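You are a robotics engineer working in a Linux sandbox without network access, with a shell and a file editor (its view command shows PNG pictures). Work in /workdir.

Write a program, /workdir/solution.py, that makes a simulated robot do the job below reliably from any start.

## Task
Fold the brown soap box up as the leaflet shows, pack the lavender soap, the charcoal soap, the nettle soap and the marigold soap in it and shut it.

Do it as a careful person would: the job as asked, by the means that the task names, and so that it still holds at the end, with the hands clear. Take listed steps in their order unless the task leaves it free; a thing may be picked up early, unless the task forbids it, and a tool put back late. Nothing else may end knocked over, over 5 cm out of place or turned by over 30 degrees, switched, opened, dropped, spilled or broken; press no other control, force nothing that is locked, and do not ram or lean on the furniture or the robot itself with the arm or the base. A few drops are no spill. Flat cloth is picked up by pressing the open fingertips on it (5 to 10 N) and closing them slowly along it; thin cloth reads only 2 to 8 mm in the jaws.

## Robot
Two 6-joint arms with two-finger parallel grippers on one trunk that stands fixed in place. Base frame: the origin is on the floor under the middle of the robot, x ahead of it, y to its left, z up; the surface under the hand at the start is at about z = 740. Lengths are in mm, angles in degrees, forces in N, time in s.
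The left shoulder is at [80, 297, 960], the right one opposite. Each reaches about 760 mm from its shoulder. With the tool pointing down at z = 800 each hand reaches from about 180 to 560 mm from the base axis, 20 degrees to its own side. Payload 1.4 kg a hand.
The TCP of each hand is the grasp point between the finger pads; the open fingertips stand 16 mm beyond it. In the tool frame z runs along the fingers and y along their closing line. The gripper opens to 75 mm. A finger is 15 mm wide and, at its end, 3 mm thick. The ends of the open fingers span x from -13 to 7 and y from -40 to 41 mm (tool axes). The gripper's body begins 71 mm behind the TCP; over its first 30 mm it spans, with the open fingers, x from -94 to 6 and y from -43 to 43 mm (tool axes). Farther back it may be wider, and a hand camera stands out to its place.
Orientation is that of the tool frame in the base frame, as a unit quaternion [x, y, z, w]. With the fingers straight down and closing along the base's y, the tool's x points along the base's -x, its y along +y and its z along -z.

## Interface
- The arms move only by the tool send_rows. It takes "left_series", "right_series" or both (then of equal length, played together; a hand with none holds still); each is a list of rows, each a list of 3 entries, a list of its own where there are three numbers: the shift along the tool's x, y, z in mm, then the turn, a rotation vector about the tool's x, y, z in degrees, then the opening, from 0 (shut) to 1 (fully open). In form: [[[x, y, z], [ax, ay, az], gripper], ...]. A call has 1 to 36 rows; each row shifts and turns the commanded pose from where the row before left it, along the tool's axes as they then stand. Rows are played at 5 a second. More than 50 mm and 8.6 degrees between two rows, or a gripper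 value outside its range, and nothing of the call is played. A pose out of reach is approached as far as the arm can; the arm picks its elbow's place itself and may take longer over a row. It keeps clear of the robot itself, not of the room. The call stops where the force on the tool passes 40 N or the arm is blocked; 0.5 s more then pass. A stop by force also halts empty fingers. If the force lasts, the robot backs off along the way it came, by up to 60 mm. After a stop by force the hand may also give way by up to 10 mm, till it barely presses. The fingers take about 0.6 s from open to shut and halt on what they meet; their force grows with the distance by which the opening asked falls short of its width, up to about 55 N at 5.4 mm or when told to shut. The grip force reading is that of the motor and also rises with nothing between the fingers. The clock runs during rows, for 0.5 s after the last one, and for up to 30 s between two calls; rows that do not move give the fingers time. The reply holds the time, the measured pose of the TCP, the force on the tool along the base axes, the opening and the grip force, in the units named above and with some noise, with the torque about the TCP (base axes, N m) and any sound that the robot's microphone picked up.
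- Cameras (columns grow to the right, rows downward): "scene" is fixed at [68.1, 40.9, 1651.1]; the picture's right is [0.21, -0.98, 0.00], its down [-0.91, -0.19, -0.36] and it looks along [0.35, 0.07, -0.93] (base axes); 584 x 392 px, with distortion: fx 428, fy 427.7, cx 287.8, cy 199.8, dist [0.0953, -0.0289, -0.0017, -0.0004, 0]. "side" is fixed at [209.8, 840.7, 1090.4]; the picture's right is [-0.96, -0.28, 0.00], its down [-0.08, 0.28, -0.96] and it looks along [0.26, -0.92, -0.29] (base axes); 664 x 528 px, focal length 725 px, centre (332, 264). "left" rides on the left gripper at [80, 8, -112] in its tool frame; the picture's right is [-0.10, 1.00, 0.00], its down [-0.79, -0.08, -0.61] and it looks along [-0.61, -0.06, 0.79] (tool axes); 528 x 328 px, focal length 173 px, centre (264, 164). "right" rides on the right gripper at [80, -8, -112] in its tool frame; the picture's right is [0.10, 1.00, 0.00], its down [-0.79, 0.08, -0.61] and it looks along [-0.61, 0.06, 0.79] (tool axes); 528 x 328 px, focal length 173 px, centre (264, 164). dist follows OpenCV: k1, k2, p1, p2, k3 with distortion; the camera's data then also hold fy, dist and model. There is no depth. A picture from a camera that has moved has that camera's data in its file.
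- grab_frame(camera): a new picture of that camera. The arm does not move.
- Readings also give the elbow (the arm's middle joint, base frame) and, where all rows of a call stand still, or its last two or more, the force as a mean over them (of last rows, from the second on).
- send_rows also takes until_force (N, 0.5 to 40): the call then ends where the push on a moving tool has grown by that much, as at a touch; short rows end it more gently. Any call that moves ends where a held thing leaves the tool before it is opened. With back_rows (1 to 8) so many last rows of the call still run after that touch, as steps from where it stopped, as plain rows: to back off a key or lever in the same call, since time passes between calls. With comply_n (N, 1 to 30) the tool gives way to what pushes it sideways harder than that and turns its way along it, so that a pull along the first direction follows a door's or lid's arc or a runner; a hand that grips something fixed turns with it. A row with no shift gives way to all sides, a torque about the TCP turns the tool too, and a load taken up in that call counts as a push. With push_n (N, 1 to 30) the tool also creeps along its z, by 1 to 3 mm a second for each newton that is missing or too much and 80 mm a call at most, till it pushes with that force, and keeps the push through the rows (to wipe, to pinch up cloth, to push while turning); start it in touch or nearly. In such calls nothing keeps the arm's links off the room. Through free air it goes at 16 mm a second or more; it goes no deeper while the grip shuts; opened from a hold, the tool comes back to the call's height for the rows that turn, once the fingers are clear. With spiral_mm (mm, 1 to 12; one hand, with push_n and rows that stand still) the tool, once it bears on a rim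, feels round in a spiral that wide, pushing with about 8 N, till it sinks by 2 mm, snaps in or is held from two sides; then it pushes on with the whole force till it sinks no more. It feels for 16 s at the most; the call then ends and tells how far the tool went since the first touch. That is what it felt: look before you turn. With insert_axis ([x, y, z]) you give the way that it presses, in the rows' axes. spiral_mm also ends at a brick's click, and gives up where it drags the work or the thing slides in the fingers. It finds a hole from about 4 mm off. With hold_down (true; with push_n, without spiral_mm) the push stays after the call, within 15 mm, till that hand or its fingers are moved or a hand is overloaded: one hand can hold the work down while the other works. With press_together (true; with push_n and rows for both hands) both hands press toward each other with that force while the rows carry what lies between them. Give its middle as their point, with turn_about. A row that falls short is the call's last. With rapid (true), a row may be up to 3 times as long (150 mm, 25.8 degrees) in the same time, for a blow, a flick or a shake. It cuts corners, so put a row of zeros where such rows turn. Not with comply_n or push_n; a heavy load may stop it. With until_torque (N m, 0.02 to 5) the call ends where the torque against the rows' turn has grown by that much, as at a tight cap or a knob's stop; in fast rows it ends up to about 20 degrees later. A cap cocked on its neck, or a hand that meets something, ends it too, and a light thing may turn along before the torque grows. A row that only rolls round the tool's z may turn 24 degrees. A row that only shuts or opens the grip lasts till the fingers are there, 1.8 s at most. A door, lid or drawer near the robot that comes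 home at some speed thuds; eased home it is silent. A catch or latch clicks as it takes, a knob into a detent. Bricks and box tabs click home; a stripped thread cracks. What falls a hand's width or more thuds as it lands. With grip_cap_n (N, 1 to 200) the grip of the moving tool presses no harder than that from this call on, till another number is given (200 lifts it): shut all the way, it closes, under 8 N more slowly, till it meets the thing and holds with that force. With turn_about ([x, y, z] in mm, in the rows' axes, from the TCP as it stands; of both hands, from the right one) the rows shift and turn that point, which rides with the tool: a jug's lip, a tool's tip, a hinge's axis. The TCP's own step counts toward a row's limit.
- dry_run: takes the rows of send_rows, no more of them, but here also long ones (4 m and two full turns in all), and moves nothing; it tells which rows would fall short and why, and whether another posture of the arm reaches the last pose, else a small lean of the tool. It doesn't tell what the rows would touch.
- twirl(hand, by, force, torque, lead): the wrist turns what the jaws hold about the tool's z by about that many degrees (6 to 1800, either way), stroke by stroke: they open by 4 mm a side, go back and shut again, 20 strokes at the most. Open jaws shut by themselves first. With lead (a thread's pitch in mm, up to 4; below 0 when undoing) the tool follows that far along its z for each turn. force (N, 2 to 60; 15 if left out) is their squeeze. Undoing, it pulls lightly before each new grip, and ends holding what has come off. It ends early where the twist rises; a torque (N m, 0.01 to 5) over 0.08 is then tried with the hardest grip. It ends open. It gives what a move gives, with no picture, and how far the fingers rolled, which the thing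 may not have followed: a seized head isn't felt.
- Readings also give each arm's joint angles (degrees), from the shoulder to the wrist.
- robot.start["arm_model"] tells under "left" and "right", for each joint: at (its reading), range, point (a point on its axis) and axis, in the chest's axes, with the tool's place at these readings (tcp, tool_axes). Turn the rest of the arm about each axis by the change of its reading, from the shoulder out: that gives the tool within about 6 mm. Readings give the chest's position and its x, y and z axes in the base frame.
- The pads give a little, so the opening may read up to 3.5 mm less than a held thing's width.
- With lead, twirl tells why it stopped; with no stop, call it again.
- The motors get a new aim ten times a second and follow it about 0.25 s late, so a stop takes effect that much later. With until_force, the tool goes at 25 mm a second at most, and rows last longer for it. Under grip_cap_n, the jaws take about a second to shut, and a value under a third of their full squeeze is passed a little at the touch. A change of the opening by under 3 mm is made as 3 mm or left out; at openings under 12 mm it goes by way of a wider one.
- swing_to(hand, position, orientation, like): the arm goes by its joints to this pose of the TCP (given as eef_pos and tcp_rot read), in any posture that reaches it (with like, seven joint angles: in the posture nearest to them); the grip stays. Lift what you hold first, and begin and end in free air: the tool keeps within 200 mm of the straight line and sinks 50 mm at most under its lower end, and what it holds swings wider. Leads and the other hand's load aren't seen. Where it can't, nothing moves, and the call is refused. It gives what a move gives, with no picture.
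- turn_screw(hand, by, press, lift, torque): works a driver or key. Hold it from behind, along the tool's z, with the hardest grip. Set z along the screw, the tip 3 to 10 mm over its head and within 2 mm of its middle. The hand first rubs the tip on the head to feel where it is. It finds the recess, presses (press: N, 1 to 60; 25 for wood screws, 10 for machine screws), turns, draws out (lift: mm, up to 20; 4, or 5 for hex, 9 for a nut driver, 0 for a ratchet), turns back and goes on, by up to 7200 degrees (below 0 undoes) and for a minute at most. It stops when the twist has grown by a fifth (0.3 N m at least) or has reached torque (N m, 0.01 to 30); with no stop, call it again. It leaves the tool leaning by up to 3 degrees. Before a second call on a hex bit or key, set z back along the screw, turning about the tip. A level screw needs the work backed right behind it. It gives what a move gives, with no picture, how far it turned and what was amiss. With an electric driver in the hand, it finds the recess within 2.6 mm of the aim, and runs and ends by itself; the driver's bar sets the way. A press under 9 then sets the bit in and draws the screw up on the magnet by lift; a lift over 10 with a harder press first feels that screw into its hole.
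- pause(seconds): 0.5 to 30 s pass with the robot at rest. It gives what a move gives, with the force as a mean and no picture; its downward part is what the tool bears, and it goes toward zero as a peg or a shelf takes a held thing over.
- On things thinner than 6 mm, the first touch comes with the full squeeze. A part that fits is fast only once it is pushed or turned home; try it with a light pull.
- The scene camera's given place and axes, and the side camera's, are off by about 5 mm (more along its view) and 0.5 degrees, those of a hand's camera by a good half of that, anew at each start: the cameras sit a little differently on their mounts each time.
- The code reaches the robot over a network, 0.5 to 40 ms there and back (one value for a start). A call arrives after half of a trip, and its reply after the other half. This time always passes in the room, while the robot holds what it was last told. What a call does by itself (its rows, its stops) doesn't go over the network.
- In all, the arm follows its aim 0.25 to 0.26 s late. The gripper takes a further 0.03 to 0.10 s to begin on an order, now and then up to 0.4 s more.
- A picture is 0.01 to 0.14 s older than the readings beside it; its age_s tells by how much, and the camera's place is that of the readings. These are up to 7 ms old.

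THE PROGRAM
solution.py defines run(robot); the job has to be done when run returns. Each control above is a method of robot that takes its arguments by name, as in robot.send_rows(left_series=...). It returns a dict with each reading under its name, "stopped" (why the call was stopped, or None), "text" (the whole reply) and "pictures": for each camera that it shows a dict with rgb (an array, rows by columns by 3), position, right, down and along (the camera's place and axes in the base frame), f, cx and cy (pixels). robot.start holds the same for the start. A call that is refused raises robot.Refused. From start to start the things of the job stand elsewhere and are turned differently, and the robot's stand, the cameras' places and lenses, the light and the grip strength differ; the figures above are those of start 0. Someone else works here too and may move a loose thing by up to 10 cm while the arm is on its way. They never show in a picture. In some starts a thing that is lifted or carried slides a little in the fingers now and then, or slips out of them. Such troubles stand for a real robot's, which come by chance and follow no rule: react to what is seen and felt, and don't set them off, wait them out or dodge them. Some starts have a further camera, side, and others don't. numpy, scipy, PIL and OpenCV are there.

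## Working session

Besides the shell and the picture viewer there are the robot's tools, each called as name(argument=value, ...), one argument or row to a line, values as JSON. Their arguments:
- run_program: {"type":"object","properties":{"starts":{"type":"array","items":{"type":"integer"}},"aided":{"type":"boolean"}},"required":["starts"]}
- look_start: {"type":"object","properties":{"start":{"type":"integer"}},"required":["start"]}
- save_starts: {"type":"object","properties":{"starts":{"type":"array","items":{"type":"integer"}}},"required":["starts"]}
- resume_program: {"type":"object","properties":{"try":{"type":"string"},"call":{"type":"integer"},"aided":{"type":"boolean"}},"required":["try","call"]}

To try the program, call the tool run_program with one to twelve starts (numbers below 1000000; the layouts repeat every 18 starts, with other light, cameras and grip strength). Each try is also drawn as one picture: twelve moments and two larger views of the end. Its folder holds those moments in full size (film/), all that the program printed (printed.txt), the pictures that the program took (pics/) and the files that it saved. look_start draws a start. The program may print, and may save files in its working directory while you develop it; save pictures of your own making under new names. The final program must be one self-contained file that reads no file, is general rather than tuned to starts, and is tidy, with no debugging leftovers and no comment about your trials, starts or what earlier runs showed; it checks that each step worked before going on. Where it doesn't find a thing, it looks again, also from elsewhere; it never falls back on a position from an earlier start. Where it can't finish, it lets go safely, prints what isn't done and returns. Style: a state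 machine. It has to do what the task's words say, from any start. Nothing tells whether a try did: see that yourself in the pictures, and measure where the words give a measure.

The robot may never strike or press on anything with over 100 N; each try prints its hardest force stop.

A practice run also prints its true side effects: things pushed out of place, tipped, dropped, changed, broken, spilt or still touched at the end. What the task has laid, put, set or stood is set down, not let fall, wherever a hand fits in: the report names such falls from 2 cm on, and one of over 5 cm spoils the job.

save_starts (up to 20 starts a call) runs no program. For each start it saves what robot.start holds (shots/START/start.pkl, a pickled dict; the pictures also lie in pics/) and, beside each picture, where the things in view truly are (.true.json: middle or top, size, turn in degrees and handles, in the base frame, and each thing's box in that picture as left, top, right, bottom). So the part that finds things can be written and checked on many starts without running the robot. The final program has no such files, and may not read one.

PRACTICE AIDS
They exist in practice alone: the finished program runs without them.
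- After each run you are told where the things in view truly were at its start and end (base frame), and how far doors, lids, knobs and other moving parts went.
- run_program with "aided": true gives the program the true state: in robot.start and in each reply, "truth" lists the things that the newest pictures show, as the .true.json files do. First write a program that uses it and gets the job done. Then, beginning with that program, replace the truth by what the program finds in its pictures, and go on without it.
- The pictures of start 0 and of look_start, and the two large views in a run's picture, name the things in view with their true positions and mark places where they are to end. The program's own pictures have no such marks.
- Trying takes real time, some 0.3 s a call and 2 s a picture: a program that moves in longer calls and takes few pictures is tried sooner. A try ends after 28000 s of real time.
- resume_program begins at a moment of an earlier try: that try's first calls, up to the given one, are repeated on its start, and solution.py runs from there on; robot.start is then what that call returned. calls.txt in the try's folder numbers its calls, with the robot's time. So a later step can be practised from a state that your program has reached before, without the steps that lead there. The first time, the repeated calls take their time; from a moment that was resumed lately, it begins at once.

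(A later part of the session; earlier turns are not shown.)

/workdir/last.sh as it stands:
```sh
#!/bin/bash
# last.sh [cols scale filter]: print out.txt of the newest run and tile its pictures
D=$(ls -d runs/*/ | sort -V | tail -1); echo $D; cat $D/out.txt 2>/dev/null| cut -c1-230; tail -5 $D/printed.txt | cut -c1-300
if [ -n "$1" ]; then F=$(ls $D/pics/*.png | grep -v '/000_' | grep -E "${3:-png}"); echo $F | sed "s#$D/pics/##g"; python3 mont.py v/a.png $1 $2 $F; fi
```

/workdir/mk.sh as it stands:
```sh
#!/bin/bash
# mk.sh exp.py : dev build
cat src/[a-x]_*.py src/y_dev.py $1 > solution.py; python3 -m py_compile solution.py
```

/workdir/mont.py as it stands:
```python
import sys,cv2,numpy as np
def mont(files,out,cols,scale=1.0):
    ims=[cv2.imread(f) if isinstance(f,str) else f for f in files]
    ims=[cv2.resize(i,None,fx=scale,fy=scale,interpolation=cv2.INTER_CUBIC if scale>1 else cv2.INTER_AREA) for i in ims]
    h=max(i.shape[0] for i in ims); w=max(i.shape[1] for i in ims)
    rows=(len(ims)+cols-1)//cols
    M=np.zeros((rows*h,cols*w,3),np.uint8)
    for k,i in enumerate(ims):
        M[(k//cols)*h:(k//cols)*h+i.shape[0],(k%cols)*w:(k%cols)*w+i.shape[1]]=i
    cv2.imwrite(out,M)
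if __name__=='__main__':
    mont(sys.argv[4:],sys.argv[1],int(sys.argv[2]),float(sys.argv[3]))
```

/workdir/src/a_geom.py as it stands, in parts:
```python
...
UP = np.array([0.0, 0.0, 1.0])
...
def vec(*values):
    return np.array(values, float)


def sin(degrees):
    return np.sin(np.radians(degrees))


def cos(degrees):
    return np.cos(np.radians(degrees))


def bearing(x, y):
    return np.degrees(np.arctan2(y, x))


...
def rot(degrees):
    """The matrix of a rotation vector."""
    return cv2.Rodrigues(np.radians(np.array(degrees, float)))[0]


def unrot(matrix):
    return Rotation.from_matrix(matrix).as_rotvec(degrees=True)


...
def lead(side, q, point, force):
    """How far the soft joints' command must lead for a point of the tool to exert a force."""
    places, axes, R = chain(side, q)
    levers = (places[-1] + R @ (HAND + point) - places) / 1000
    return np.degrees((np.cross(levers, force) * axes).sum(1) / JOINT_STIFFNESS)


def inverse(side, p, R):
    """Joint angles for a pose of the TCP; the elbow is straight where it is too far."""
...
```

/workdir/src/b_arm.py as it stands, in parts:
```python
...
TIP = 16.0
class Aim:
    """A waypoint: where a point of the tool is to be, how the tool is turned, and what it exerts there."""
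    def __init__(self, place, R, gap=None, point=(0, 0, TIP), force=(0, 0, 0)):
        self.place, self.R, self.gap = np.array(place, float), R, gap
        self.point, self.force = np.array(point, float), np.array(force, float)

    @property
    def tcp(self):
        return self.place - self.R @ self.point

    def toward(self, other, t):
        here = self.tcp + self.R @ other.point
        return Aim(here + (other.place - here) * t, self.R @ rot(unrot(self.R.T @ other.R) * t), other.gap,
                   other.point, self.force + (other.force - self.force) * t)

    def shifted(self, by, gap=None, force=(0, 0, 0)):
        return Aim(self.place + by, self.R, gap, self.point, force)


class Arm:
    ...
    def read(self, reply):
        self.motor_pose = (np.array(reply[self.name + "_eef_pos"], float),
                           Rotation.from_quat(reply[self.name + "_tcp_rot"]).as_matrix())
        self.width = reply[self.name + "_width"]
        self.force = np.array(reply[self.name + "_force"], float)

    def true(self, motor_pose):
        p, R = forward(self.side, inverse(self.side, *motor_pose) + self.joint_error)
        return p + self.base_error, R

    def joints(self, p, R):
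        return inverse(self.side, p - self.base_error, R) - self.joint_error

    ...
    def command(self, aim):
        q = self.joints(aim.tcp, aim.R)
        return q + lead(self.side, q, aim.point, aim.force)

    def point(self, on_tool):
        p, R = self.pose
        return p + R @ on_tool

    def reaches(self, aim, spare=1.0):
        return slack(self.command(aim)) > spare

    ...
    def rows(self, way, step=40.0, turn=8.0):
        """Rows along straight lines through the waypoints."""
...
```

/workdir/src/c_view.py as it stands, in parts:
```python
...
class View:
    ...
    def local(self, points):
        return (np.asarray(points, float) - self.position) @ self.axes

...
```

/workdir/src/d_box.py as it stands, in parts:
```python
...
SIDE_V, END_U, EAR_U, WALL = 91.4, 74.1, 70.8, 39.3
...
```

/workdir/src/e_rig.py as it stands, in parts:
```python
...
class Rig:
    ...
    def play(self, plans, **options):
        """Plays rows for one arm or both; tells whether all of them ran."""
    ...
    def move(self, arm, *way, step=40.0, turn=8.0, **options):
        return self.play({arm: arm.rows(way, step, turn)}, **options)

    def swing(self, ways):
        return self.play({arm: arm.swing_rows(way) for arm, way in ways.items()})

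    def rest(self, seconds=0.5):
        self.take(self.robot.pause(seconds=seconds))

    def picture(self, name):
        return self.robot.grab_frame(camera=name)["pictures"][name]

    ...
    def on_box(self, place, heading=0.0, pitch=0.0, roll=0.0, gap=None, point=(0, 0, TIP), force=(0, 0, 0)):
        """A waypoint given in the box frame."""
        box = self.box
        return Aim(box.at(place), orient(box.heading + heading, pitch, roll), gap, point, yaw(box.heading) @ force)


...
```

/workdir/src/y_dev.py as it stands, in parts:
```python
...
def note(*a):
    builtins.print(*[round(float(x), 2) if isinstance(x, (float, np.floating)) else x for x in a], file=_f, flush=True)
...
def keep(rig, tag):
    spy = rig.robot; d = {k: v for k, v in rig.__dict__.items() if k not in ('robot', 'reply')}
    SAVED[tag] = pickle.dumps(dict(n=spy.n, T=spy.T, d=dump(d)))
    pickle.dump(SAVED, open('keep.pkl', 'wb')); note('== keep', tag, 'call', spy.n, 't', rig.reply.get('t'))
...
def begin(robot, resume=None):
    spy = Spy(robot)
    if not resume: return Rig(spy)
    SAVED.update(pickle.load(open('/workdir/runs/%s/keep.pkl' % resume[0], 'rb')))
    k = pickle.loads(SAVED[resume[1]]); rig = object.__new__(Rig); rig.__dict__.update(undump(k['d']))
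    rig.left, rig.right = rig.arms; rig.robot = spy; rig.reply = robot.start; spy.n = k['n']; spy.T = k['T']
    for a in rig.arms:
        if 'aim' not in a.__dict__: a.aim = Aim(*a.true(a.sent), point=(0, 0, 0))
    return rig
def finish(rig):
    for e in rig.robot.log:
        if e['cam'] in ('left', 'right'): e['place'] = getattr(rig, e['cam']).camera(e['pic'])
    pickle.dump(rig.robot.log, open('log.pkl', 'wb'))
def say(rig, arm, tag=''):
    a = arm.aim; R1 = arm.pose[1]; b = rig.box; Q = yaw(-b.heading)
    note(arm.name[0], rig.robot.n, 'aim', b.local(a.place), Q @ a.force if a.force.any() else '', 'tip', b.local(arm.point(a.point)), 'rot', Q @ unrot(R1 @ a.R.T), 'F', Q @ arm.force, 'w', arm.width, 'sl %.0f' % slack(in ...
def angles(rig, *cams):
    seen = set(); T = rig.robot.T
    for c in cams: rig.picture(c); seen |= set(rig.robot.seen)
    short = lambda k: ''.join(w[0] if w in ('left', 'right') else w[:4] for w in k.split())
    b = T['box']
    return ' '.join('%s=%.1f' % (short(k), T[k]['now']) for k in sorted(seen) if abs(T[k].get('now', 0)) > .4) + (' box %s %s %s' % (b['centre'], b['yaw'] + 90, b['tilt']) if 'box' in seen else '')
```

View /workdir/v/a.png

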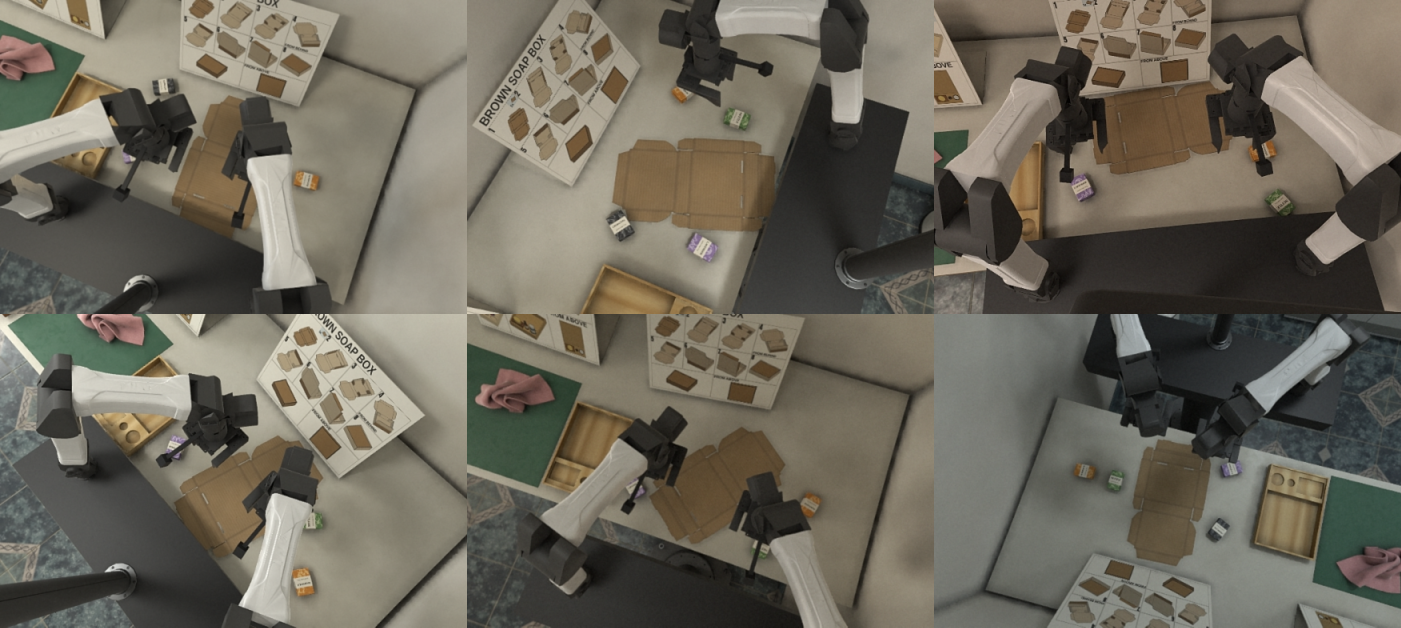

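```bash
cd /workdir
python3 - <<'E'
import re
p='src/b_arm.py';s=open(p).read()
s=s.replace('''        self.point, self.force = np.array(point, float), np.array(force, float)

    @property
    def tcp''','''        self.point, self.force = np.array(point, float), np.array(force, float)
        self.trim = np.zeros(6)

    @property
    def tcp''')
s=s.replace('''        return Aim(here + (other.place - here) * t, self.R @ rot(unrot(self.R.T @ other.R) * t), other.gap,
                   other.point, self.force + (other.force - self.force) * t)
''','''        aim = Aim(here + (other.place - here) * t, self.R @ rot(unrot(self.R.T @ other.R) * t), other.gap,
                  other.point, self.force + (other.force - self.force) * t)
        return aim.trimmed(self.trim + (other.trim - self.trim) * t)

    def trimmed(self, trim):
        """The same waypoint with the joints' commands offset."""
        aim = Aim(self.place, self.R, self.gap, self.point, self.force)
        aim.trim = trim
        return aim
''')
s=s.replace("return q + lead(self.side, q, aim.point, aim.force)","return q + lead(self.side, q, aim.point, aim.force) + aim.trim")
s=s.replace('''    def reaches(''','''    def corrected(self, limit):
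        """The trim that takes up what the arm lags behind its aim, worth a push of limit N at the most."""
        aim = self.aim
        trim = aim.trim + self.joints(aim.tcp, aim.R) - inverse(self.side, *self.motor_pose)
        return trim * min(1.0, limit / (np.abs(trim / vec(0.4, 0.4, 0.3, 1.3, 1.0, 0.5)).max() + 1e-9))

    def miss(self):
        return np.linalg.norm(self.point(self.aim.point) - self.aim.place)

    def reaches(''')
open(p,'w').write(s)
p='src/e_rig.py';s=open(p).read()
s=s.replace('''    def swing(self, ways):''','''    def trace(self, ways, limit=15.0, step=15.0):
        """Goes through waypoints one call each, leaning on the soft joints as much as the load asks."""
        for aims in zip(*ways.values()):
            if not self.play({arm: arm.rows([aim.trimmed(arm.corrected(limit))], step)
                              for arm, aim in zip(ways, aims)}):
                return False
        return True

    def settle(self, *arms, within=1.2, limit=4.0):
        """Takes up what the arms fall short of their aims in free air."""
        for _ in range(3):
            ways = {arm: [arm.aim] for arm in arms if arm.miss() > within}
            if not ways:
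                break
            self.trace(ways, limit)

    def swing(self, ways):''')
open(p,'w').write(s)
p='src/y_dev.py';s=open(p).read()
s=s.replace("        if 'aim' not in a.__dict__: a.aim = Aim(*a.true(a.sent), point=(0, 0, 0))\n","        if 'aim' not in a.__dict__: a.aim = Aim(*a.true(a.sent), point=(0, 0, 0))\n        if 'trim' not in a.aim.__dict__: a.aim.trim = np.zeros(6)\n")
s+='''def tpose(rig):
    b = rig.robot.T['box']; return vec(b['centre'][0], b['centre'][1], b['yaw'] + 90)
def sync(rig, *cams):
    b = rig.box
    if not hasattr(rig, 'off'): rig.off = vec(b.x, b.y, b.heading) - tpose(rig); note('off', rig.off)
    s = angles(rig, *cams); b.x, b.y, b.heading = tpose(rig) + rig.off
    return s
def ang(rig, k): return rig.robot.T[k]['now']
'''
open(p,'w').write(s)
E
cat > x1.py <<'E'

def hold(rig,arm,u,v,f,lean=35):
    h=lambda z,f=0:rig.on_box([u,v,z],0,5,-arm.side*lean,0,force=(0,0,-f))
    rig.swing({arm:[h(70)]});rig.move(arm,h(3),h(3,f),step=15)
def unhold(rig,arm):
    a=arm.aim;rig.move(arm,a.shifted((0,0,0)),a.shifted((0,0,10)),a.shifted((0,0,80)),step=20)
def side(rig,A,H):
    s=A.side;W=rig.on_box
    hold(rig,H,-10,-s*15,22)
    def p(th,d=0,N=0,T=0,z=0):
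        a=vec(0,s*cos(th),sin(th));n=vec(0,-s*sin(th),cos(th))
        return W(vec(-15,s*SIDE_V,z)+(WALL+d)*a,0,0,-s*5,75,(0,s*37.5,TIP),-N*a+T*n)
    rig.swing({A:[p(0,10,z=70)]})
    rig.move(A,p(0,10,z=15),p(0,8,T=-3),step=12);say(rig,A,'down')
    rig.move(A,p(0,0,11,-3),step=12);say(rig,A,'push')
    rig.move(A,p(2,0,12,2),p(18,0,12,6),p(32,0,10,7),step=10);say(rig,A,angles(rig,A.name))
    rig.move(A,p(25),p(20,20),step=15);note('rest',sync(rig,A.name))
    def c(th,f=0,r=27):
        a=vec(0,s*cos(th),sin(th));n=vec(0,-s*sin(th),cos(th))
        return W(vec(0,s*SIDE_V,1.3)+r*a-4*n,0,0,-s*np.interp(th,(20,60,100),(40,25,5)),0,force=f*n)
    lo=lambda v,z,f=(0,0,0):W([0,s*v,z],0,0,-s*40,0,force=f)
    rig.move(A,lo(145,25),lo(140,1,(0,0,-2)),lo(122,1,(0,-s*4,0)),step=12);say(rig,A,'under')
    rig.move(A,c(25,6),step=10)
    for th in (40,55,70,85,100,115,128,135):
        rig.trace({A:[c(th,6)]},10);say(rig,A,angles(rig,A.name) if th in(70,135) else '')
    rig.move(A,c(110,0,32),c(80,0,36),c(55,0,40),W([0,s*135,70],0,0,-s*20),step=15);note('rest',sync(rig,A.name))
    unhold(rig,H)
def ear(rig,A,e,th):
    s=A.side;W=rig.on_box
    a=vec(0,s*cos(th),sin(th));n=vec(0,-s*sin(th),cos(th));U=vec(e,0,0)
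    def p(along,inner,outer,h=20):
        return W(vec(0,s*SIDE_V,1.3)+U*(EAR_U+along)+a*h+n*(inner+outer)/2,0,0,-s*(90-th)*0.6,inner-outer)
    rig.move(A,p(30,-14,-14,70),p(30,-14,-14),step=20);rig.settle(A)
    rig.move(A,p(30,8,-10),p(22,22,-10),p(8,28,-10),p(-10,28,-8),p(-24,24,-8),step=7);say(rig,A,angles(rig,A.name))
    rig.move(A,p(-24,2,2),p(-24,2,2));say(rig,A,angles(rig,A.name))
    rig.move(A,p(-24,16,-12),p(-24,16,-12),p(-24,16,-12,70),step=15);note('rest',sync(rig,A.name))
E
cat > e8.py <<'E'

def run(robot):
    rig=begin(robot,('014_start9','survey'));L,R=rig.arms;W=rig.on_box;b=rig.box
    note(sync(rig,'scene'))
    side(rig,R,L);side(rig,L,R)
    rig.rest();keep(rig,'sides')
    hold(rig,L,0,30,10,40)
    rig.swing({R:[W([-100,-130,90],0,0,12,0)]})
    ear(rig,R,-1,ang(rig,'right side'));ear(rig,R,1,ang(rig,'right side'))
    rig.picture('scene')
    finish(rig)
E
cat x1.py e8.py > e.py; ./mk.sh e.py
```

```text
(no output)
```

resume_program(
  try="014_start9",
  call=35,
  aided=true,
)

```text
start 9: the program ran to its end; ended at 133 s after 74 calls; force stops 0; side effects: soap box is still touched; guest nettle is still touched; picture: runs/023_start9/film.png
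truly, at the start (base frame, mm): brown soap box middle [374.0, 34.0, 741.0], turned -86.0 degrees; lavender soap middle [606.0, 240.0, 752.0], turned -57.0 degrees; brown soap box inside top [376.0, 34.0, 743.0], turned -86.0 degrees; charcoal soap middle [328.0, 259.0, 752.0], turned 31.0 degrees; nettle soap middle [359.0, -174.0, 752.0], turned 147.0 degrees; marigold soap middle [561.0, -206.0, 752.0], turned 85.0 degrees; brown soap box right front ear middle [287.0, -84.0, 741.0], turned to 0.0 degrees (shut 90.0, open 0.0); brown soap box right side middle [382.0, -77.0, 741.0], turned to 0.0 degrees (shut 90.0, open 0.0); brown soap box left front ear middle [271.0, 138.0, 741.0], turned to 0.0 degrees (shut 90.0, open 0.0); brown soap box front wall middle [280.0, 27.0, 741.0], turned to -0.0 degrees (shut 90.0, open 0.0); brown soap box wall top middle [258.0, 25.0, 741.0], turned to -0.0 degrees (shut 90.0, open 0.0); brown soap box left side middle [366.0, 145.0, 741.0], turned to 0.0 degrees (shut 90.0, open 0.0); brown soap box inner wall middle [235.0, 24.0, 741.0], turned to -0.0 degrees (shut 90.0, open 0.0); brown soap box right back ear middle [475.0, -70.0, 741.0], turned to 0.0 degrees (shut 90.0, open 0.0); brown soap box back wall middle [467.0, 41.0, 741.0], turned to -0.0 degrees (shut 90.0, open 0.0); brown soap box left back ear middle [459.0, 151.0, 741.0], turned to 0.0 degrees (shut 90.0, open 0.0)
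truly, at the end (base frame, mm): brown soap box middle [373.0, 32.0, 741.0], turned -86.0 degrees; lavender soap middle [606.0, 240.0, 752.0], turned -57.0 degrees; brown soap box inside top [375.0, 32.0, 743.0], turned -86.0 degrees; charcoal soap middle [328.0, 259.0, 752.0], turned 31.0 degrees; nettle soap middle [531.0, -194.0, 752.0], turned 144.0 degrees; marigold soap middle [606.0, -218.0, 752.0], turned 53.0 degrees; brown soap box right back ear middle [474.0, -72.0, 742.0], turned to 0.1 degrees (shut 90.0, open 0.0); brown soap box left side middle [366.0, 143.0, 742.0], turned to 2.1 degrees (shut 90.0, open 0.0); brown soap box right side middle [381.0, -79.0, 742.0], turned to 0.7 degrees (shut 90.0, open 0.0); brown soap box back wall middle [467.0, 39.0, 741.0], turned to 0.0 degrees (shut 90.0, open 0.0); brown soap box front wall middle [280.0, 26.0, 742.0], turned to 0.0 degrees (shut 90.0, open 0.0); brown soap box left back ear middle [459.0, 149.0, 742.0], turned to 0.1 degrees (shut 90.0, open 0.0); brown soap box left front ear middle [271.0, 136.0, 742.0], turned to 0.1 degrees (shut 90.0, open 0.0); brown soap box wall top middle [257.0, 24.0, 742.0], turned to -0.0 degrees (shut 90.0, open 0.0); brown soap box right lid wing middle [565.0, -56.0, 742.0], turned to -0.0 degrees (shut 90.0, open 0.0); brown soap box inner wall middle [235.0, 23.0, 742.0], turned to -0.0 degrees (shut 90.0, open 0.0)
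truly, parts that move: brown soap box right front ear turns from 90 (shut) to 0 (open) degrees: 0 at the start, 0 to 0 on the way, 0 at the end; brown soap box right side turns from 90 (shut) to 0 (open) degrees: 0 at the start, 0 to 14.8 on the way, 0.7 at the end; brown soap box left front ear turns from 90 (shut) to 0 (open) degrees: 0 at the start, 0 to 0.1 on the way, 0.1 at the end; brown soap box front wall turns from 90 (shut) to 0 (open) degrees: -0 at the start, -0 to -0 on the way, 0 at the end; brown soap box wall top turns from 90 (shut) to 0 (open) degrees: -0 at the start, -0 to -0 on the way, -0 at the end; brown soap box left side turns from 90 (shut) to 0 (open) degrees: 0 at the start, 0 to 15.9 on the way, 2.1 at the end; brown soap box inner wall turns from 90 (shut) to 0 (open) degrees: -0 at the start, -0 to -0 on the way, -0 at the end; brown soap box right back ear turns from 90 (shut) to 0 (open) degrees: 0 at the start, 0 to 0.1 on the way, 0.1 at the end
```

```bash
cd /workdir; ./last.sh
```

```text
runs/023_start9/
off [ 2.9  4.2 -0.2]
 box [374.0, 34.0, 741.0] 4.0 0
r 40 aim [ -15.  -138.7    0. ] [ 0.  0. -3.] tip [ -15.9 -140.6    0.7] rot [-0.2  0.  -0. ] F [-4.8 -2.1  3.9] w 75.0 sl 52 down
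r 41 aim [ -15.  -130.7    0. ] [-0. 11. -3.] tip [ -16.5 -126.6    1.1] rot [0.9 0.4 0.1] F [ -7.4 -14.9   3.8] w 75.0 sl 59 push
r 43 aim [ -15.  -124.7   20.8] [-0.  12.2  0.6] tip [ -16.1 -124.7   12.5] rot [-0.1  0.1  0.2] F [  1.  -11.5  -4.7] w 75.0 sl 55 rside=14.8 box [374.0, 34.0, 741.0] 4.0 0
rest  box [374.0, 34.0, 741.0] 4.0 0
r 46 aim [  -0. -122.    1.] [-0.  4.  0.] tip [  -2.2 -129.4    4.1] rot [ 0.1  0.8 -0.4] F [-3.  -8.1  4.2] w 0.0 sl 46 under
r 48 aim [  -0.  -114.7   15.6] [0.  3.9 4.6] tip [  3.4 -85.5  31.1] rot [ 5.  -1.3  2.1] F [ 2.5  1.2 -0.4] w 0.0 sl 51 
r 49 aim [   0.  -110.2   21.1] [-0.   4.9  3.4] tip [   2.7 -104.2   20.9] rot [ 2.1 -0.6 -0.3] F [ 2.3  0.4 -0.6] w 0.0 sl 61 
r 51 aim [   0.  -104.4   25.3] [-0.   5.6  2.1] tip [   2.  -101.4   25.1] rot [ 0.  -0.6  0.3] F [-4.4 -2.7  0.5] w 0.0 sl 57 rside=1.4 box [374.0, 34.0, 741.0] 4.0 0
r 52 aim [  0.  -97.7  27.8] [0.  6.  0.5] tip [  2.7 -96.7  28.8] rot [ 0.6 -1.3  0.6] F [-0.8 -0.2 -0.1] w 0.0 sl 51 
r 53 aim [  0.  -90.7  28.6] [-0.   5.9 -1. ] tip [  0.8 -91.1  25.5] rot [-0.6  0.1 -0.5] F [-7.7 -4.6  1.1] w 0.0 sl 44 
r 54 aim [ -0.  -83.6  27.5] [ 0.   5.4 -2.5] tip [ -0.5 -87.4  23.6] rot [-0.8  0.1 -0. ] F [1.6 0.4 1.2] w 0.0 sl 44 
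r 55 aim [  0.  -77.9  25. ] [-0.   4.7 -3.7] tip [ -2.2 -84.6  21.5] rot [-1.3  0.6  0.1] F [-7.4 -5.5  1.6] w 0.0 sl 43 
r 57 aim [ -0.  -75.1  23.2] [-0.   4.2 -4.2] tip [ -1.  -79.5  21.3] rot [-1.   0.4  0.2] F [-1.9 -1.1  0.5] w 0.0 sl 44 rside=1.4 box [374.0, 34.0, 741.0] 4.0 0
rest rside=1.3 box [374.0, 34.0, 741.0] 4.0 0
l 64 aim [-15.  138.7   0. ] [ 0.  0. -3.] tip [-14.  138.2   2.1] rot [-0.5 -0.   0.4] F [ 2.3 -1.6  7.8] w 75.0 sl 51 down
l 65 aim [-15.  130.7   0. ] [  0. -11.  -3.] tip [-15.1 125.8   2.3] rot [-1.5 -0.1 -0.4] F [-5.3 13.8  5.6] w 75.0 sl 57 push
l 67 aim [-15.  124.7  20.8] [  0.  -12.2   0.6] tip [-15.  123.1  13.2] rot [-0.6  0.3 -0.4] F [-1.  11.6 -1.9] w 75.0 sl 53 lside=15.9 rside=1.3 box [374.0, 32.0, 741.0] 4.0 0
rest lside=0.7 rside=1.3 box [374.0, 32.0, 741.0] 4.0 0
l 70 aim [  0. 122.   1.] [ 0. -4.  0.] tip [  1.9 129.4   4.6] rot [-0.3  0.1  0.8] F [ 3.9 10.7  1.4] w 0.0 sl 48 under
l 72 aim [  0.  114.7  15.6] [-0.  -3.9  4.6] tip [  2.6 127.2   9.7] rot [ 3.  -1.   0.5] F [ 0.9 11.9 -1.6] w 0.0 sl 52 
l 73 aim [ -0.  110.2  21.1] [ 0.  -4.9  3.4] tip [-3.8 69.5 38.5] rot [-7.6 -0.  -2. ] F [-6.   2.2  0.5] w 0.0 sl 55 
l 75 aim [ -0.  104.4  25.3] [ 0.  -5.6  2.1] tip [ 2.5 96.3 28.3] rot [-2.9 -0.2 -0.2] F [-5.8  3.8  1.1] w 0.0 sl 55 lside=2.1 rside=1.3 box [374.0, 31.0, 741.0] 4.0 0
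l 76 aim [-0.  97.7 27.8] [-0.  -6.   0.5] tip [ 3.5 96.6 27.5] rot [ 0.1 -1.   0.2] F [-6.3  2.5  1.2] w 0.0 sl 49 
l 77 aim [-0.  90.7 28.6] [ 0.  -5.9 -1. ] tip [ 0.8 90.9 25.5] rot [ 0.  -0.6 -0.4] F [-7.   5.   2.6] w 0.0 sl 43 
l 78 aim [ 0.  83.6 27.5] [-0.  -5.4 -2.5] tip [ 2.  87.7 23.7] rot [0.6 0.1 0.1] F [-2.1  2.  -0.3] w 0.0 sl 42 
l 79 aim [-0.  77.9 25. ] [ 0.  -4.7 -3.7] tip [-0.5 81.6 22.9] rot [1.  0.  0.1] F [-1.4  0.6 -0.8] w 0.0 sl 42 
l 81 aim [ 0.  75.1 23.2] [ 0.  -4.2 -4.2] tip [-1.3 78.5 21.4] rot [1.  0.3 0.1] F [-0.7  0.3  0. ] w 0.0 sl 42 lside=2.1 rside=1.3 box [374.0, 31.0, 741.0] 4.0 0
rest lside=2.1 rside=1.3 box [374.0, 31.0, 741.0] 4.0 0
== keep sides call 85 t 104.9
r 94 aim [ -46.8 -111.2    9.8]  tip [ -48.2 -104.7   26. ] rot [ 3.2 -0.1  0.6] F [-6.3  1.1  8.3] w 31.2 sl 36 lside=2.1 rside=0.7 box [373.0, 32.0, 741.0] 4.0 0
r 96 aim [ -46.8 -111.3    3.8]  tip [ -49.2 -108.4   12.1] rot [1.7 0.6 0.5] F [-1.7  0.7  2.4] w 0.0 sl 36 lside=2.1 rside=0.7 box [373.0, 32.0, 741.0] 4.0 0
rest lside=2.1 rside=0.7 box [373.0, 32.0, 741.0] 4.0 0
r 104 aim [  46.8 -111.3    9.5]  tip [  59.  -108.4   22.6] rot [ 2.5 -3.4  0.4] F [ 8.6 -2.5  1. ] w 31.5 sl 35 lside=2.1 rside=0.7 box [373.0, 32.0, 741.0] 4.0 0
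r 106 aim [  46.8 -111.4    3.5]  tip [  49.1 -111.1    8.8] rot [ 1.4 -0.8  0.1] F [ 0.6 -0.6  1.1] w 0.0 sl 35 lside=2.1 rside=0.7 box [373.0, 32.0, 741.0] 4.0 0
rest lside=2.1 rside=0.7 box [373.0, 32.0, 741.0] 4.0 0
```

```bash
cd /workdir
python3 - <<'E'
p='x1.py';s=open(p).read()
s=s.replace("def hold(rig,arm,u,v,f,lean=35):\n    h=lambda z,f=0:rig.on_box([u,v,z],0,5,-arm.side*lean,0,force=(0,0,-f))","def hold(rig,arm,u,v,f,lean=35,fv=0):\n    h=lambda z,f=0:rig.on_box([u,v,z],0,5,-arm.side*lean,0,force=(0,fv*(f>0),-f))")
s=s.replace("hold(rig,H,-10,-s*15,22)","hold(rig,H,-10,-s*15,25,fv=s*6)")
s=s.replace("rig.move(A,p(0,0,11,-3),step=12)","rig.move(A,p(0,0,15,-3),step=14)")
s=s.replace("rig.move(A,p(2,0,12,2),p(18,0,12,6),p(32,0,10,7),step=10)","rig.move(A,p(2,0,16,2),p(18,0,15,8),p(34,0,12,10),step=10)")
s=s.replace("rig.move(A,p(25),p(20,20),step=15);note('rest',sync(rig,A.name))","rig.move(A,p(30),p(20,20),step=15);note('rest',sync(rig,A.name));assert ang(rig,A.name+' side')>6")
s=s.replace("rig.trace({A:[c(th,6)]},10);say(rig,A,angles(rig,A.name) if th in(70,135) else '')","rig.trace({A:[c(th,6)]},10)\n        if th in(40,70,100,135):say(rig,A,angles(rig,A.name) if th in(70,135) else '')")
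open(p,'w').write(s)
E
cat x1.py e8.py > e.py; ./mk.sh e.py
```

```text
(no output)
```

resume_program(
  try="014_start9",
  call=35,
  aided=true,
)

```text
start 9: the program ran to its end; ended at 131 s after 70 calls; force stops 0; side effects: soap box is still touched; picture: runs/024_start9/film.png
truly, at the start (base frame, mm): brown soap box middle [374.0, 34.0, 741.0], turned -86.0 degrees; lavender soap middle [606.0, 240.0, 752.0], turned -57.0 degrees; brown soap box inside top [376.0, 34.0, 743.0], turned -86.0 degrees; charcoal soap middle [328.0, 259.0, 752.0], turned 31.0 degrees; nettle soap middle [359.0, -174.0, 752.0], turned 147.0 degrees; marigold soap middle [561.0, -206.0, 752.0], turned 85.0 degrees; brown soap box right front ear middle [287.0, -84.0, 741.0], turned to 0.0 degrees (shut 90.0, open 0.0); brown soap box right side middle [382.0, -77.0, 741.0], turned to 0.0 degrees (shut 90.0, open 0.0); brown soap box left front ear middle [271.0, 138.0, 741.0], turned to 0.0 degrees (shut 90.0, open 0.0); brown soap box front wall middle [280.0, 27.0, 741.0], turned to -0.0 degrees (shut 90.0, open 0.0); brown soap box wall top middle [258.0, 25.0, 741.0], turned to -0.0 degrees (shut 90.0, open 0.0); brown soap box left side middle [366.0, 145.0, 741.0], turned to 0.0 degrees (shut 90.0, open 0.0); brown soap box inner wall middle [235.0, 24.0, 741.0], turned to -0.0 degrees (shut 90.0, open 0.0); brown soap box right back ear middle [475.0, -70.0, 741.0], turned to 0.0 degrees (shut 90.0, open 0.0); brown soap box back wall middle [467.0, 41.0, 741.0], turned to -0.0 degrees (shut 90.0, open 0.0); brown soap box left back ear middle [459.0, 151.0, 741.0], turned to 0.0 degrees (shut 90.0, open 0.0)
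truly, at the end (base frame, mm): brown soap box middle [377.0, 33.0, 741.0], turned -84.0 degrees; lavender soap middle [606.0, 240.0, 752.0], turned -57.0 degrees; brown soap box inside top [379.0, 34.0, 743.0], turned -84.0 degrees; charcoal soap middle [328.0, 259.0, 752.0], turned 31.0 degrees; nettle soap middle [359.0, -174.0, 752.0], turned 147.0 degrees; marigold soap middle [561.0, -206.0, 752.0], turned 85.0 degrees; brown soap box right back ear middle [456.0, -48.0, 771.0], turned to 91.5 degrees (shut 90.0, open 0.0); brown soap box left side middle [367.0, 138.0, 756.0], turned to 46.8 degrees (shut 90.0, open 0.0); brown soap box right side middle [388.0, -71.0, 755.0], turned to 45.0 degrees (shut 90.0, open 0.0); brown soap box back wall middle [471.0, 43.0, 741.0], turned to 0.1 degrees (shut 90.0, open 0.0); brown soap box front wall middle [284.0, 24.0, 742.0], turned to 0.1 degrees (shut 90.0, open 0.0); brown soap box left back ear middle [459.0, 147.0, 756.0], turned to 0.1 degrees (shut 90.0, open 0.0); brown soap box left front ear middle [272.0, 128.0, 756.0], turned to 0.0 degrees (shut 90.0, open 0.0); brown soap box wall top middle [261.0, 22.0, 742.0], turned to 0.0 degrees (shut 90.0, open 0.0); brown soap box inner wall middle [239.0, 19.0, 742.0], turned to 0.0 degrees (shut 90.0, open 0.0); brown soap box right front ear middle [294.0, -81.0, 756.0], turned to 1.3 degrees (shut 90.0, open 0.0)
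truly, parts that move: brown soap box right front ear turns from 90 (shut) to 0 (open) degrees: 0 at the start, 0 to 6.3 on the way, 1.3 at the end; brown soap box right side turns from 90 (shut) to 0 (open) degrees: 0 at the start, 0 to 79.9 on the way, 45 at the end; brown soap box left front ear turns from 90 (shut) to 0 (open) degrees: 0 at the start, 0 to 0 on the way, 0 at the end; brown soap box front wall turns from 90 (shut) to 0 (open) degrees: -0 at the start, -0 to 0.1 on the way, 0.1 at the end; brown soap box wall top turns from 90 (shut) to 0 (open) degrees: -0 at the start, -0 to -0 on the way, 0 at the end; brown soap box left side turns from 90 (shut) to 0 (open) degrees: 0 at the start, 0 to 87.6 on the way, 46.8 at the end; brown soap box inner wall turns from 90 (shut) to 0 (open) degrees: -0 at the start, -0 to -0 on the way, 0 at the end; brown soap box right back ear turns from 90 (shut) to 0 (open) degrees: 0 at the start, 0 to 172.1 on the way, 91.5 at the end
```

```bash
cd /workdir; ./last.sh
```

```text
runs/024_start9/
off [ 2.9  4.2 -0.2]
 box [374.0, 34.0, 741.0] 4.0 0
r 40 aim [ -15.  -138.7    0. ] [ 0.  0. -3.] tip [ -16.4 -139.3    0.5] rot [-0.1 -0.1  0.1] F [-2.1 -2.5  7.5] w 75.0 sl 52 down
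r 41 aim [ -15.  -130.7    0. ] [ 0. 15. -3.] tip [ -16.5 -125.3    1.5] rot [1.4 0.  0.1] F [  1.1 -13.7   2.6] w 75.0 sl 61 push
r 43 aim [ -15. -124.   22.] [ 0.  15.5  1.6] tip [ -16.5 -122.1   18.2] rot [0.  0.2 0.3] F [ -0.3 -14.1  -2.9] w 75.0 sl 57 rside=23.9 box [374.0, 33.0, 741.0] 4.0 0
rest rside=6.6 box [374.0, 33.0, 741.0] 4.0 0
r 46 aim [  -0. -122.    1.] [-0.  4.  0.] tip [  -1.5 -129.2    3.4] rot [-0.1  0.1 -0.3] F [-2.7 -7.1  2.6] w 0.0 sl 46 under
r 48 aim [  -0.  -114.7   15.6] [0.  3.9 4.6] tip [  -0.7 -127.1   10.5] rot [-3.3  0.3 -1. ] F [  0.8 -12.1  -2.2] w 0.0 sl 51 
r 51 aim [   0.  -104.4   25.3] [-0.   5.6  2.1] tip [  -1.1 -120.6   21.1] rot [-3.7  0.2  0.1] F [ -1.2 -20.6   4.1] w 0.0 sl 58 rside=31.0 box [374.0, 33.0, 741.0] 4.0 0
r 53 aim [  0.  -90.7  28.6] [-0.   5.9 -1. ] tip [  9.1 -77.3  27.6] rot [ 3.5 -1.2 -0.7] F [-7.  -4.3  1.7] w 0.0 sl 47 
r 57 aim [ -0.  -75.1  23.2] [-0.   4.2 -4.2] tip [  1.4 -78.5  21. ] rot [-0.8 -0.2  0.1] F [-1.6 -1.1  3.2] w 0.0 sl 44 rside=52.7 box [374.0, 33.0, 741.0] 4.0 0
rest rside=45.7 box [374.0, 33.0, 741.0] 4.0 0
l 64 aim [-15.  138.7   0. ] [ 0.  0. -3.] tip [-14.6 137.8   2.5] rot [-0.5  0.1  0.1] F [ 1.6 -1.   4.9] w 75.0 sl 51 down
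l 65 aim [-15.  130.7   0. ] [ -0. -15.  -3.] tip [-15.6 125.5   2.3] rot [-2.   0.1 -0.3] F [-4.9 18.1  3.9] w 75.0 sl 60 push
l 67 aim [-15. 124.  22.] [ -0.  -15.5   1.6] tip [-15.2 121.8  20.2] rot [-0.3  0.3 -0.7] F [-1.7 13.6 -1.6] w 75.0 sl 55 lside=26.8 rside=45.7 box [373.0, 33.0, 741.0] 4.0 0
rest lside=9.4 rside=45.7 box [373.0, 33.0, 741.0] 4.0 0
l 70 aim [  0. 122.   1.] [ 0. -4.  0.] tip [  0.5 129.7   2.8] rot [0.2 0.3 0.7] F [ 1.5 10.7  5.3] w 0.0 sl 48 under
l 72 aim [  0.  114.7  15.6] [-0.  -3.9  4.6] tip [  1.3 127.5  11.2] rot [ 3.3 -1.   0.6] F [ 0.7 13.2  0.1] w 0.0 sl 53 
l 75 aim [ -0.  104.4  25.3] [ 0.  -5.6  2.1] tip [  1.3 120.9  22.2] rot [ 3.5 -0.2  0.1] F [ 1.4 20.2  3.1] w 0.0 sl 59 lside=34.9 rside=45.7 box [373.0, 32.0, 741.0] 4.0 0
l 77 aim [-0.  90.7 28.6] [ 0.  -5.9 -1. ] tip [ 2.7 61.2 26.1] rot [-7.4  0.1  0.5] F [-5.3  3.2  1.4] w 0.0 sl 47 
l 81 aim [ 0.  75.1 23.2] [ 0.  -4.2 -4.2] tip [-0.9 78.7 21.8] rot [ 1.   0.2 -0.1] F [-1.3  0.6  0.9] w 0.0 sl 42 lside=60.6 rside=45.7 box [373.0, 32.0, 741.0] 4.0 0
rest lside=46.8 rside=45.7 box [373.0, 32.0, 741.0] 4.0 0
== keep sides call 85 t 106.8
r 92 aim [-46.8 -99.6  21.2]  tip [ -75.8 -114.2   15.2] rot [-3.2  5.7  0.4] F [-9.1 -3.1  1.1] w 31.2 sl 59 lside=46.8 rfronear=6.2 rside=79.8 box [377.0, 34.0, 741.0] 6.0 0
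r 94 aim [ -46.8 -103.9   17. ]  tip [ -60.1 -109.5   14.7] rot [-1.3  2.1  0.1] F [-4.  -2.3  0.6] w 0.0 sl 58 lside=46.8 rfronear=1.4 rside=60.1 box [377.0, 34.0, 741.0] 6.0 0
rest lside=46.8 rfronear=1.4 rside=52.7 box [377.0, 34.0, 741.0] 6.0 0
r 100 aim [ 46.8 -97.2  22.1]  tip [ 51.9 -98.8  20.3] rot [-0.1 -0.9 -0.2] F [ 4.3  1.1 -0.5] w 31.8 sl 48 lside=46.8 rbackear=143.7 rside=52.3 box [377.0, 34.0, 741.0] 6.0 0
r 102 aim [  46.8 -101.9   18.4]  tip [ 50.7 -98.6  20.7] rot [ 0.8 -0.3 -1. ] F [ 3.1  1.4 -0.8] w 5.2 sl 48 lside=46.8 rbackear=172.1 rfronear=1.3 rside=66.9 box [377.0, 33.0, 741.0] 6.0 0
rest lside=46.8 rbackear=91.6 rfronear=1.3 rside=45.0 box [377.0, 33.0, 741.0] 6.0 0
```

```bash
cd /workdir
python3 - <<'E'
p='x1.py';s=open(p).read()
a=s.index("    lo=lambda v,z");b=s.index("    rig.move(A,c(110,0,32)")
s=s[:a]+'''    lo=lambda v,z,f=(0,0,0):W([0,s*v,z],0,0,-s*40,0,force=f)
    def polar():
        _,v,z=rig.box.local(A.point(vec(0,0,TIP)));return bearing(s*v-SIDE_V,z-1.3),np.hypot(s*v-SIDE_V,z-1.3)
    rig.move(A,lo(145,25),lo(140,1,(0,0,-2)),lo(124,1,(0,-s*3,-1)),step=12);say(rig,A,'under')
    F=7;ph,r=polar()
    for i in range(10):
        t=ph+8;a=vec(0,s*cos(t),sin(t));n=vec(0,-s*sin(t),cos(t))
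        rig.move(A,W(vec(0,s*SIDE_V,1.3)+(min(r,38)-2)*a,0,0,-s*40,0,force=F*n-0.3*F*a),step=14)
        p0=ph;ph,r=polar();note('  F',F,'ph',ph,'r',r)
        if ph>50 or r>44: break
        if ph-p0<6: F=min(F+1.5,14)
    rig.move(A,c(ph,0,38),c(25,0,40),lo(140,8),step=15);note('rest',sync(rig,A.name));th=ang(rig,A.name+' side')
    rig.move(A,lo(115,3,(0,-s*1,0)),c(th+15,5),step=10);say(rig,A)
    for th in (60,75,90,105,118,130,140):
        rig.trace({A:[c(th,5)]},8)
        if th in(60,90,118,140):say(rig,A,angles(rig,A.name) if th in(90,140) else '')
'''+s[b:]
s=s.replace('''    rig.move(A,p(30,-14,-14,70),p(30,-14,-14),step=20);rig.settle(A)
    rig.move(A,p(30,8,-10),p(22,22,-10),p(8,28,-10),p(-10,28,-8),p(-24,24,-8),step=7)''','''    def tw(ph,gap,h=16,up=90):
        a=vec(0,s*cos(up),sin(up))
        return W(vec(e*EAR_U,s*SIDE_V,1.3)+a*min(h,28)+UP*max(h-28,0)+33*vec(e*cos(ph),-s*sin(ph),0),-s*e*ph,0,0,gap)
    rig.move(A,tw(0,36,70,th),tw(0,36,16,th),step=20);rig.move(A,tw(0,0),tw(0,0));say(rig,A,angles(rig,A.name))
    rig.move(A,tw(25,0),tw(50,0),tw(75,0));say(rig,A,angles(rig,A.name))
    rig.move(A,tw(40,0),tw(40,20),tw(40,20),tw(40,20,65),step=20);note('rest',sync(rig,A.name))
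    rig.move(A,p(42,14,-10,70),p(42,14,-10),step=20)
    rig.move(A,p(28,24,-10),p(8,28,-10),p(-10,28,-8),p(-24,24,-8),step=8)''')
open(p,'w').write(s)
E
cat x1.py e8.py > e.py; ./mk.sh e.py
```

```text
(no output)
```

resume_program(
  try="014_start9",
  call=35,
  aided=true,
)

```text
start 9: the program ran to its end; ended at 150 s after 91 calls; force stops 0; side effects: soap box is still touched; picture: runs/025_start9/film.png
truly, at the start (base frame, mm): brown soap box middle [374.0, 34.0, 741.0], turned -86.0 degrees; lavender soap middle [606.0, 240.0, 752.0], turned -57.0 degrees; brown soap box inside top [376.0, 34.0, 743.0], turned -86.0 degrees; charcoal soap middle [328.0, 259.0, 752.0], turned 31.0 degrees; nettle soap middle [359.0, -174.0, 752.0], turned 147.0 degrees; marigold soap middle [561.0, -206.0, 752.0], turned 85.0 degrees; brown soap box right front ear middle [287.0, -84.0, 741.0], turned to 0.0 degrees (shut 90.0, open 0.0); brown soap box right side middle [382.0, -77.0, 741.0], turned to 0.0 degrees (shut 90.0, open 0.0); brown soap box left front ear middle [271.0, 138.0, 741.0], turned to 0.0 degrees (shut 90.0, open 0.0); brown soap box front wall middle [280.0, 27.0, 741.0], turned to -0.0 degrees (shut 90.0, open 0.0); brown soap box wall top middle [258.0, 25.0, 741.0], turned to -0.0 degrees (shut 90.0, open 0.0); brown soap box left side middle [366.0, 145.0, 741.0], turned to 0.0 degrees (shut 90.0, open 0.0); brown soap box inner wall middle [235.0, 24.0, 741.0], turned to -0.0 degrees (shut 90.0, open 0.0); brown soap box right back ear middle [475.0, -70.0, 741.0], turned to 0.0 degrees (shut 90.0, open 0.0); brown soap box back wall middle [467.0, 41.0, 741.0], turned to -0.0 degrees (shut 90.0, open 0.0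); brown soap box left back ear middle [459.0, 151.0, 741.0], turned to 0.0 degrees (shut 90.0, open 0.0)
truly, at the end (base frame, mm): brown soap box middle [371.0, 29.0, 741.0], turned -89.0 degrees; lavender soap middle [606.0, 240.0, 752.0], turned -57.0 degrees; brown soap box inside top [373.0, 29.0, 743.0], turned -89.0 degrees; charcoal soap middle [328.0, 259.0, 752.0], turned 31.0 degrees; nettle soap middle [359.0, -174.0, 752.0], turned 147.0 degrees; marigold soap middle [561.0, -206.0, 752.0], turned 85.0 degrees; brown soap box left side middle [369.0, 127.0, 760.0], turned to 68.7 degrees (shut 90.0, open 0.0); brown soap box right back ear middle [444.0, -52.0, 770.0], turned to 90.7 degrees (shut 90.0, open 0.0); brown soap box right side middle [374.0, -73.0, 758.0], turned to 58.2 degrees (shut 90.0, open 0.0); brown soap box back wall middle [465.0, 31.0, 741.0], turned to 0.0 degrees (shut 90.0, open 0.0); brown soap box front wall middle [278.0, 26.0, 742.0], turned to 0.5 degrees (shut 90.0, open 0.0); brown soap box left back ear middle [462.0, 130.0, 759.0], turned to -1.4 degrees (shut 90.0, open 0.0); brown soap box left front ear middle [274.0, 125.0, 759.0], turned to -1.3 degrees (shut 90.0, open 0.0); brown soap box right front ear middle [302.0, -54.0, 771.0], turned to 88.6 degrees (shut 90.0, open 0.0); brown soap box wall top middle [255.0, 26.0, 742.0], turned to -0.0 degrees (shut 90.0, open 0.0); brown soap box inner wall middle [232.0, 25.0, 742.0], turned to -0.0 degrees (shut 90.0, open 0.0)
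truly, parts that move: brown soap box right front ear turns from 90 (shut) to 0 (open) degrees: 0 at the start, 0 to 172.1 on the way, 88.6 at the end; brown soap box right side turns from 90 (shut) to 0 (open) degrees: 0 at the start, 0 to 132.1 on the way, 58.2 at the end; brown soap box left front ear turns from 90 (shut) to 0 (open) degrees: 0 at the start, -1.4 to 0 on the way, -1.3 at the end; brown soap box front wall turns from 90 (shut) to 0 (open) degrees: -0 at the start, -0 to 0.6 on the way, 0.5 at the end; brown soap box wall top turns from 90 (shut) to 0 (open) degrees: -0 at the start, -0 to -0 on the way, -0 at the end; brown soap box left side turns from 90 (shut) to 0 (open) degrees: 0 at the start, 0 to 135 on the way, 68.7 at the end; brown soap box inner wall turns from 90 (shut) to 0 (open) degrees: -0 at the start, -0 to -0 on the way, -0 at the end; brown soap box right back ear turns from 90 (shut) to 0 (open) degrees: 0 at the start, -0.6 to 172.1 on the way, 90.7 at the end
```

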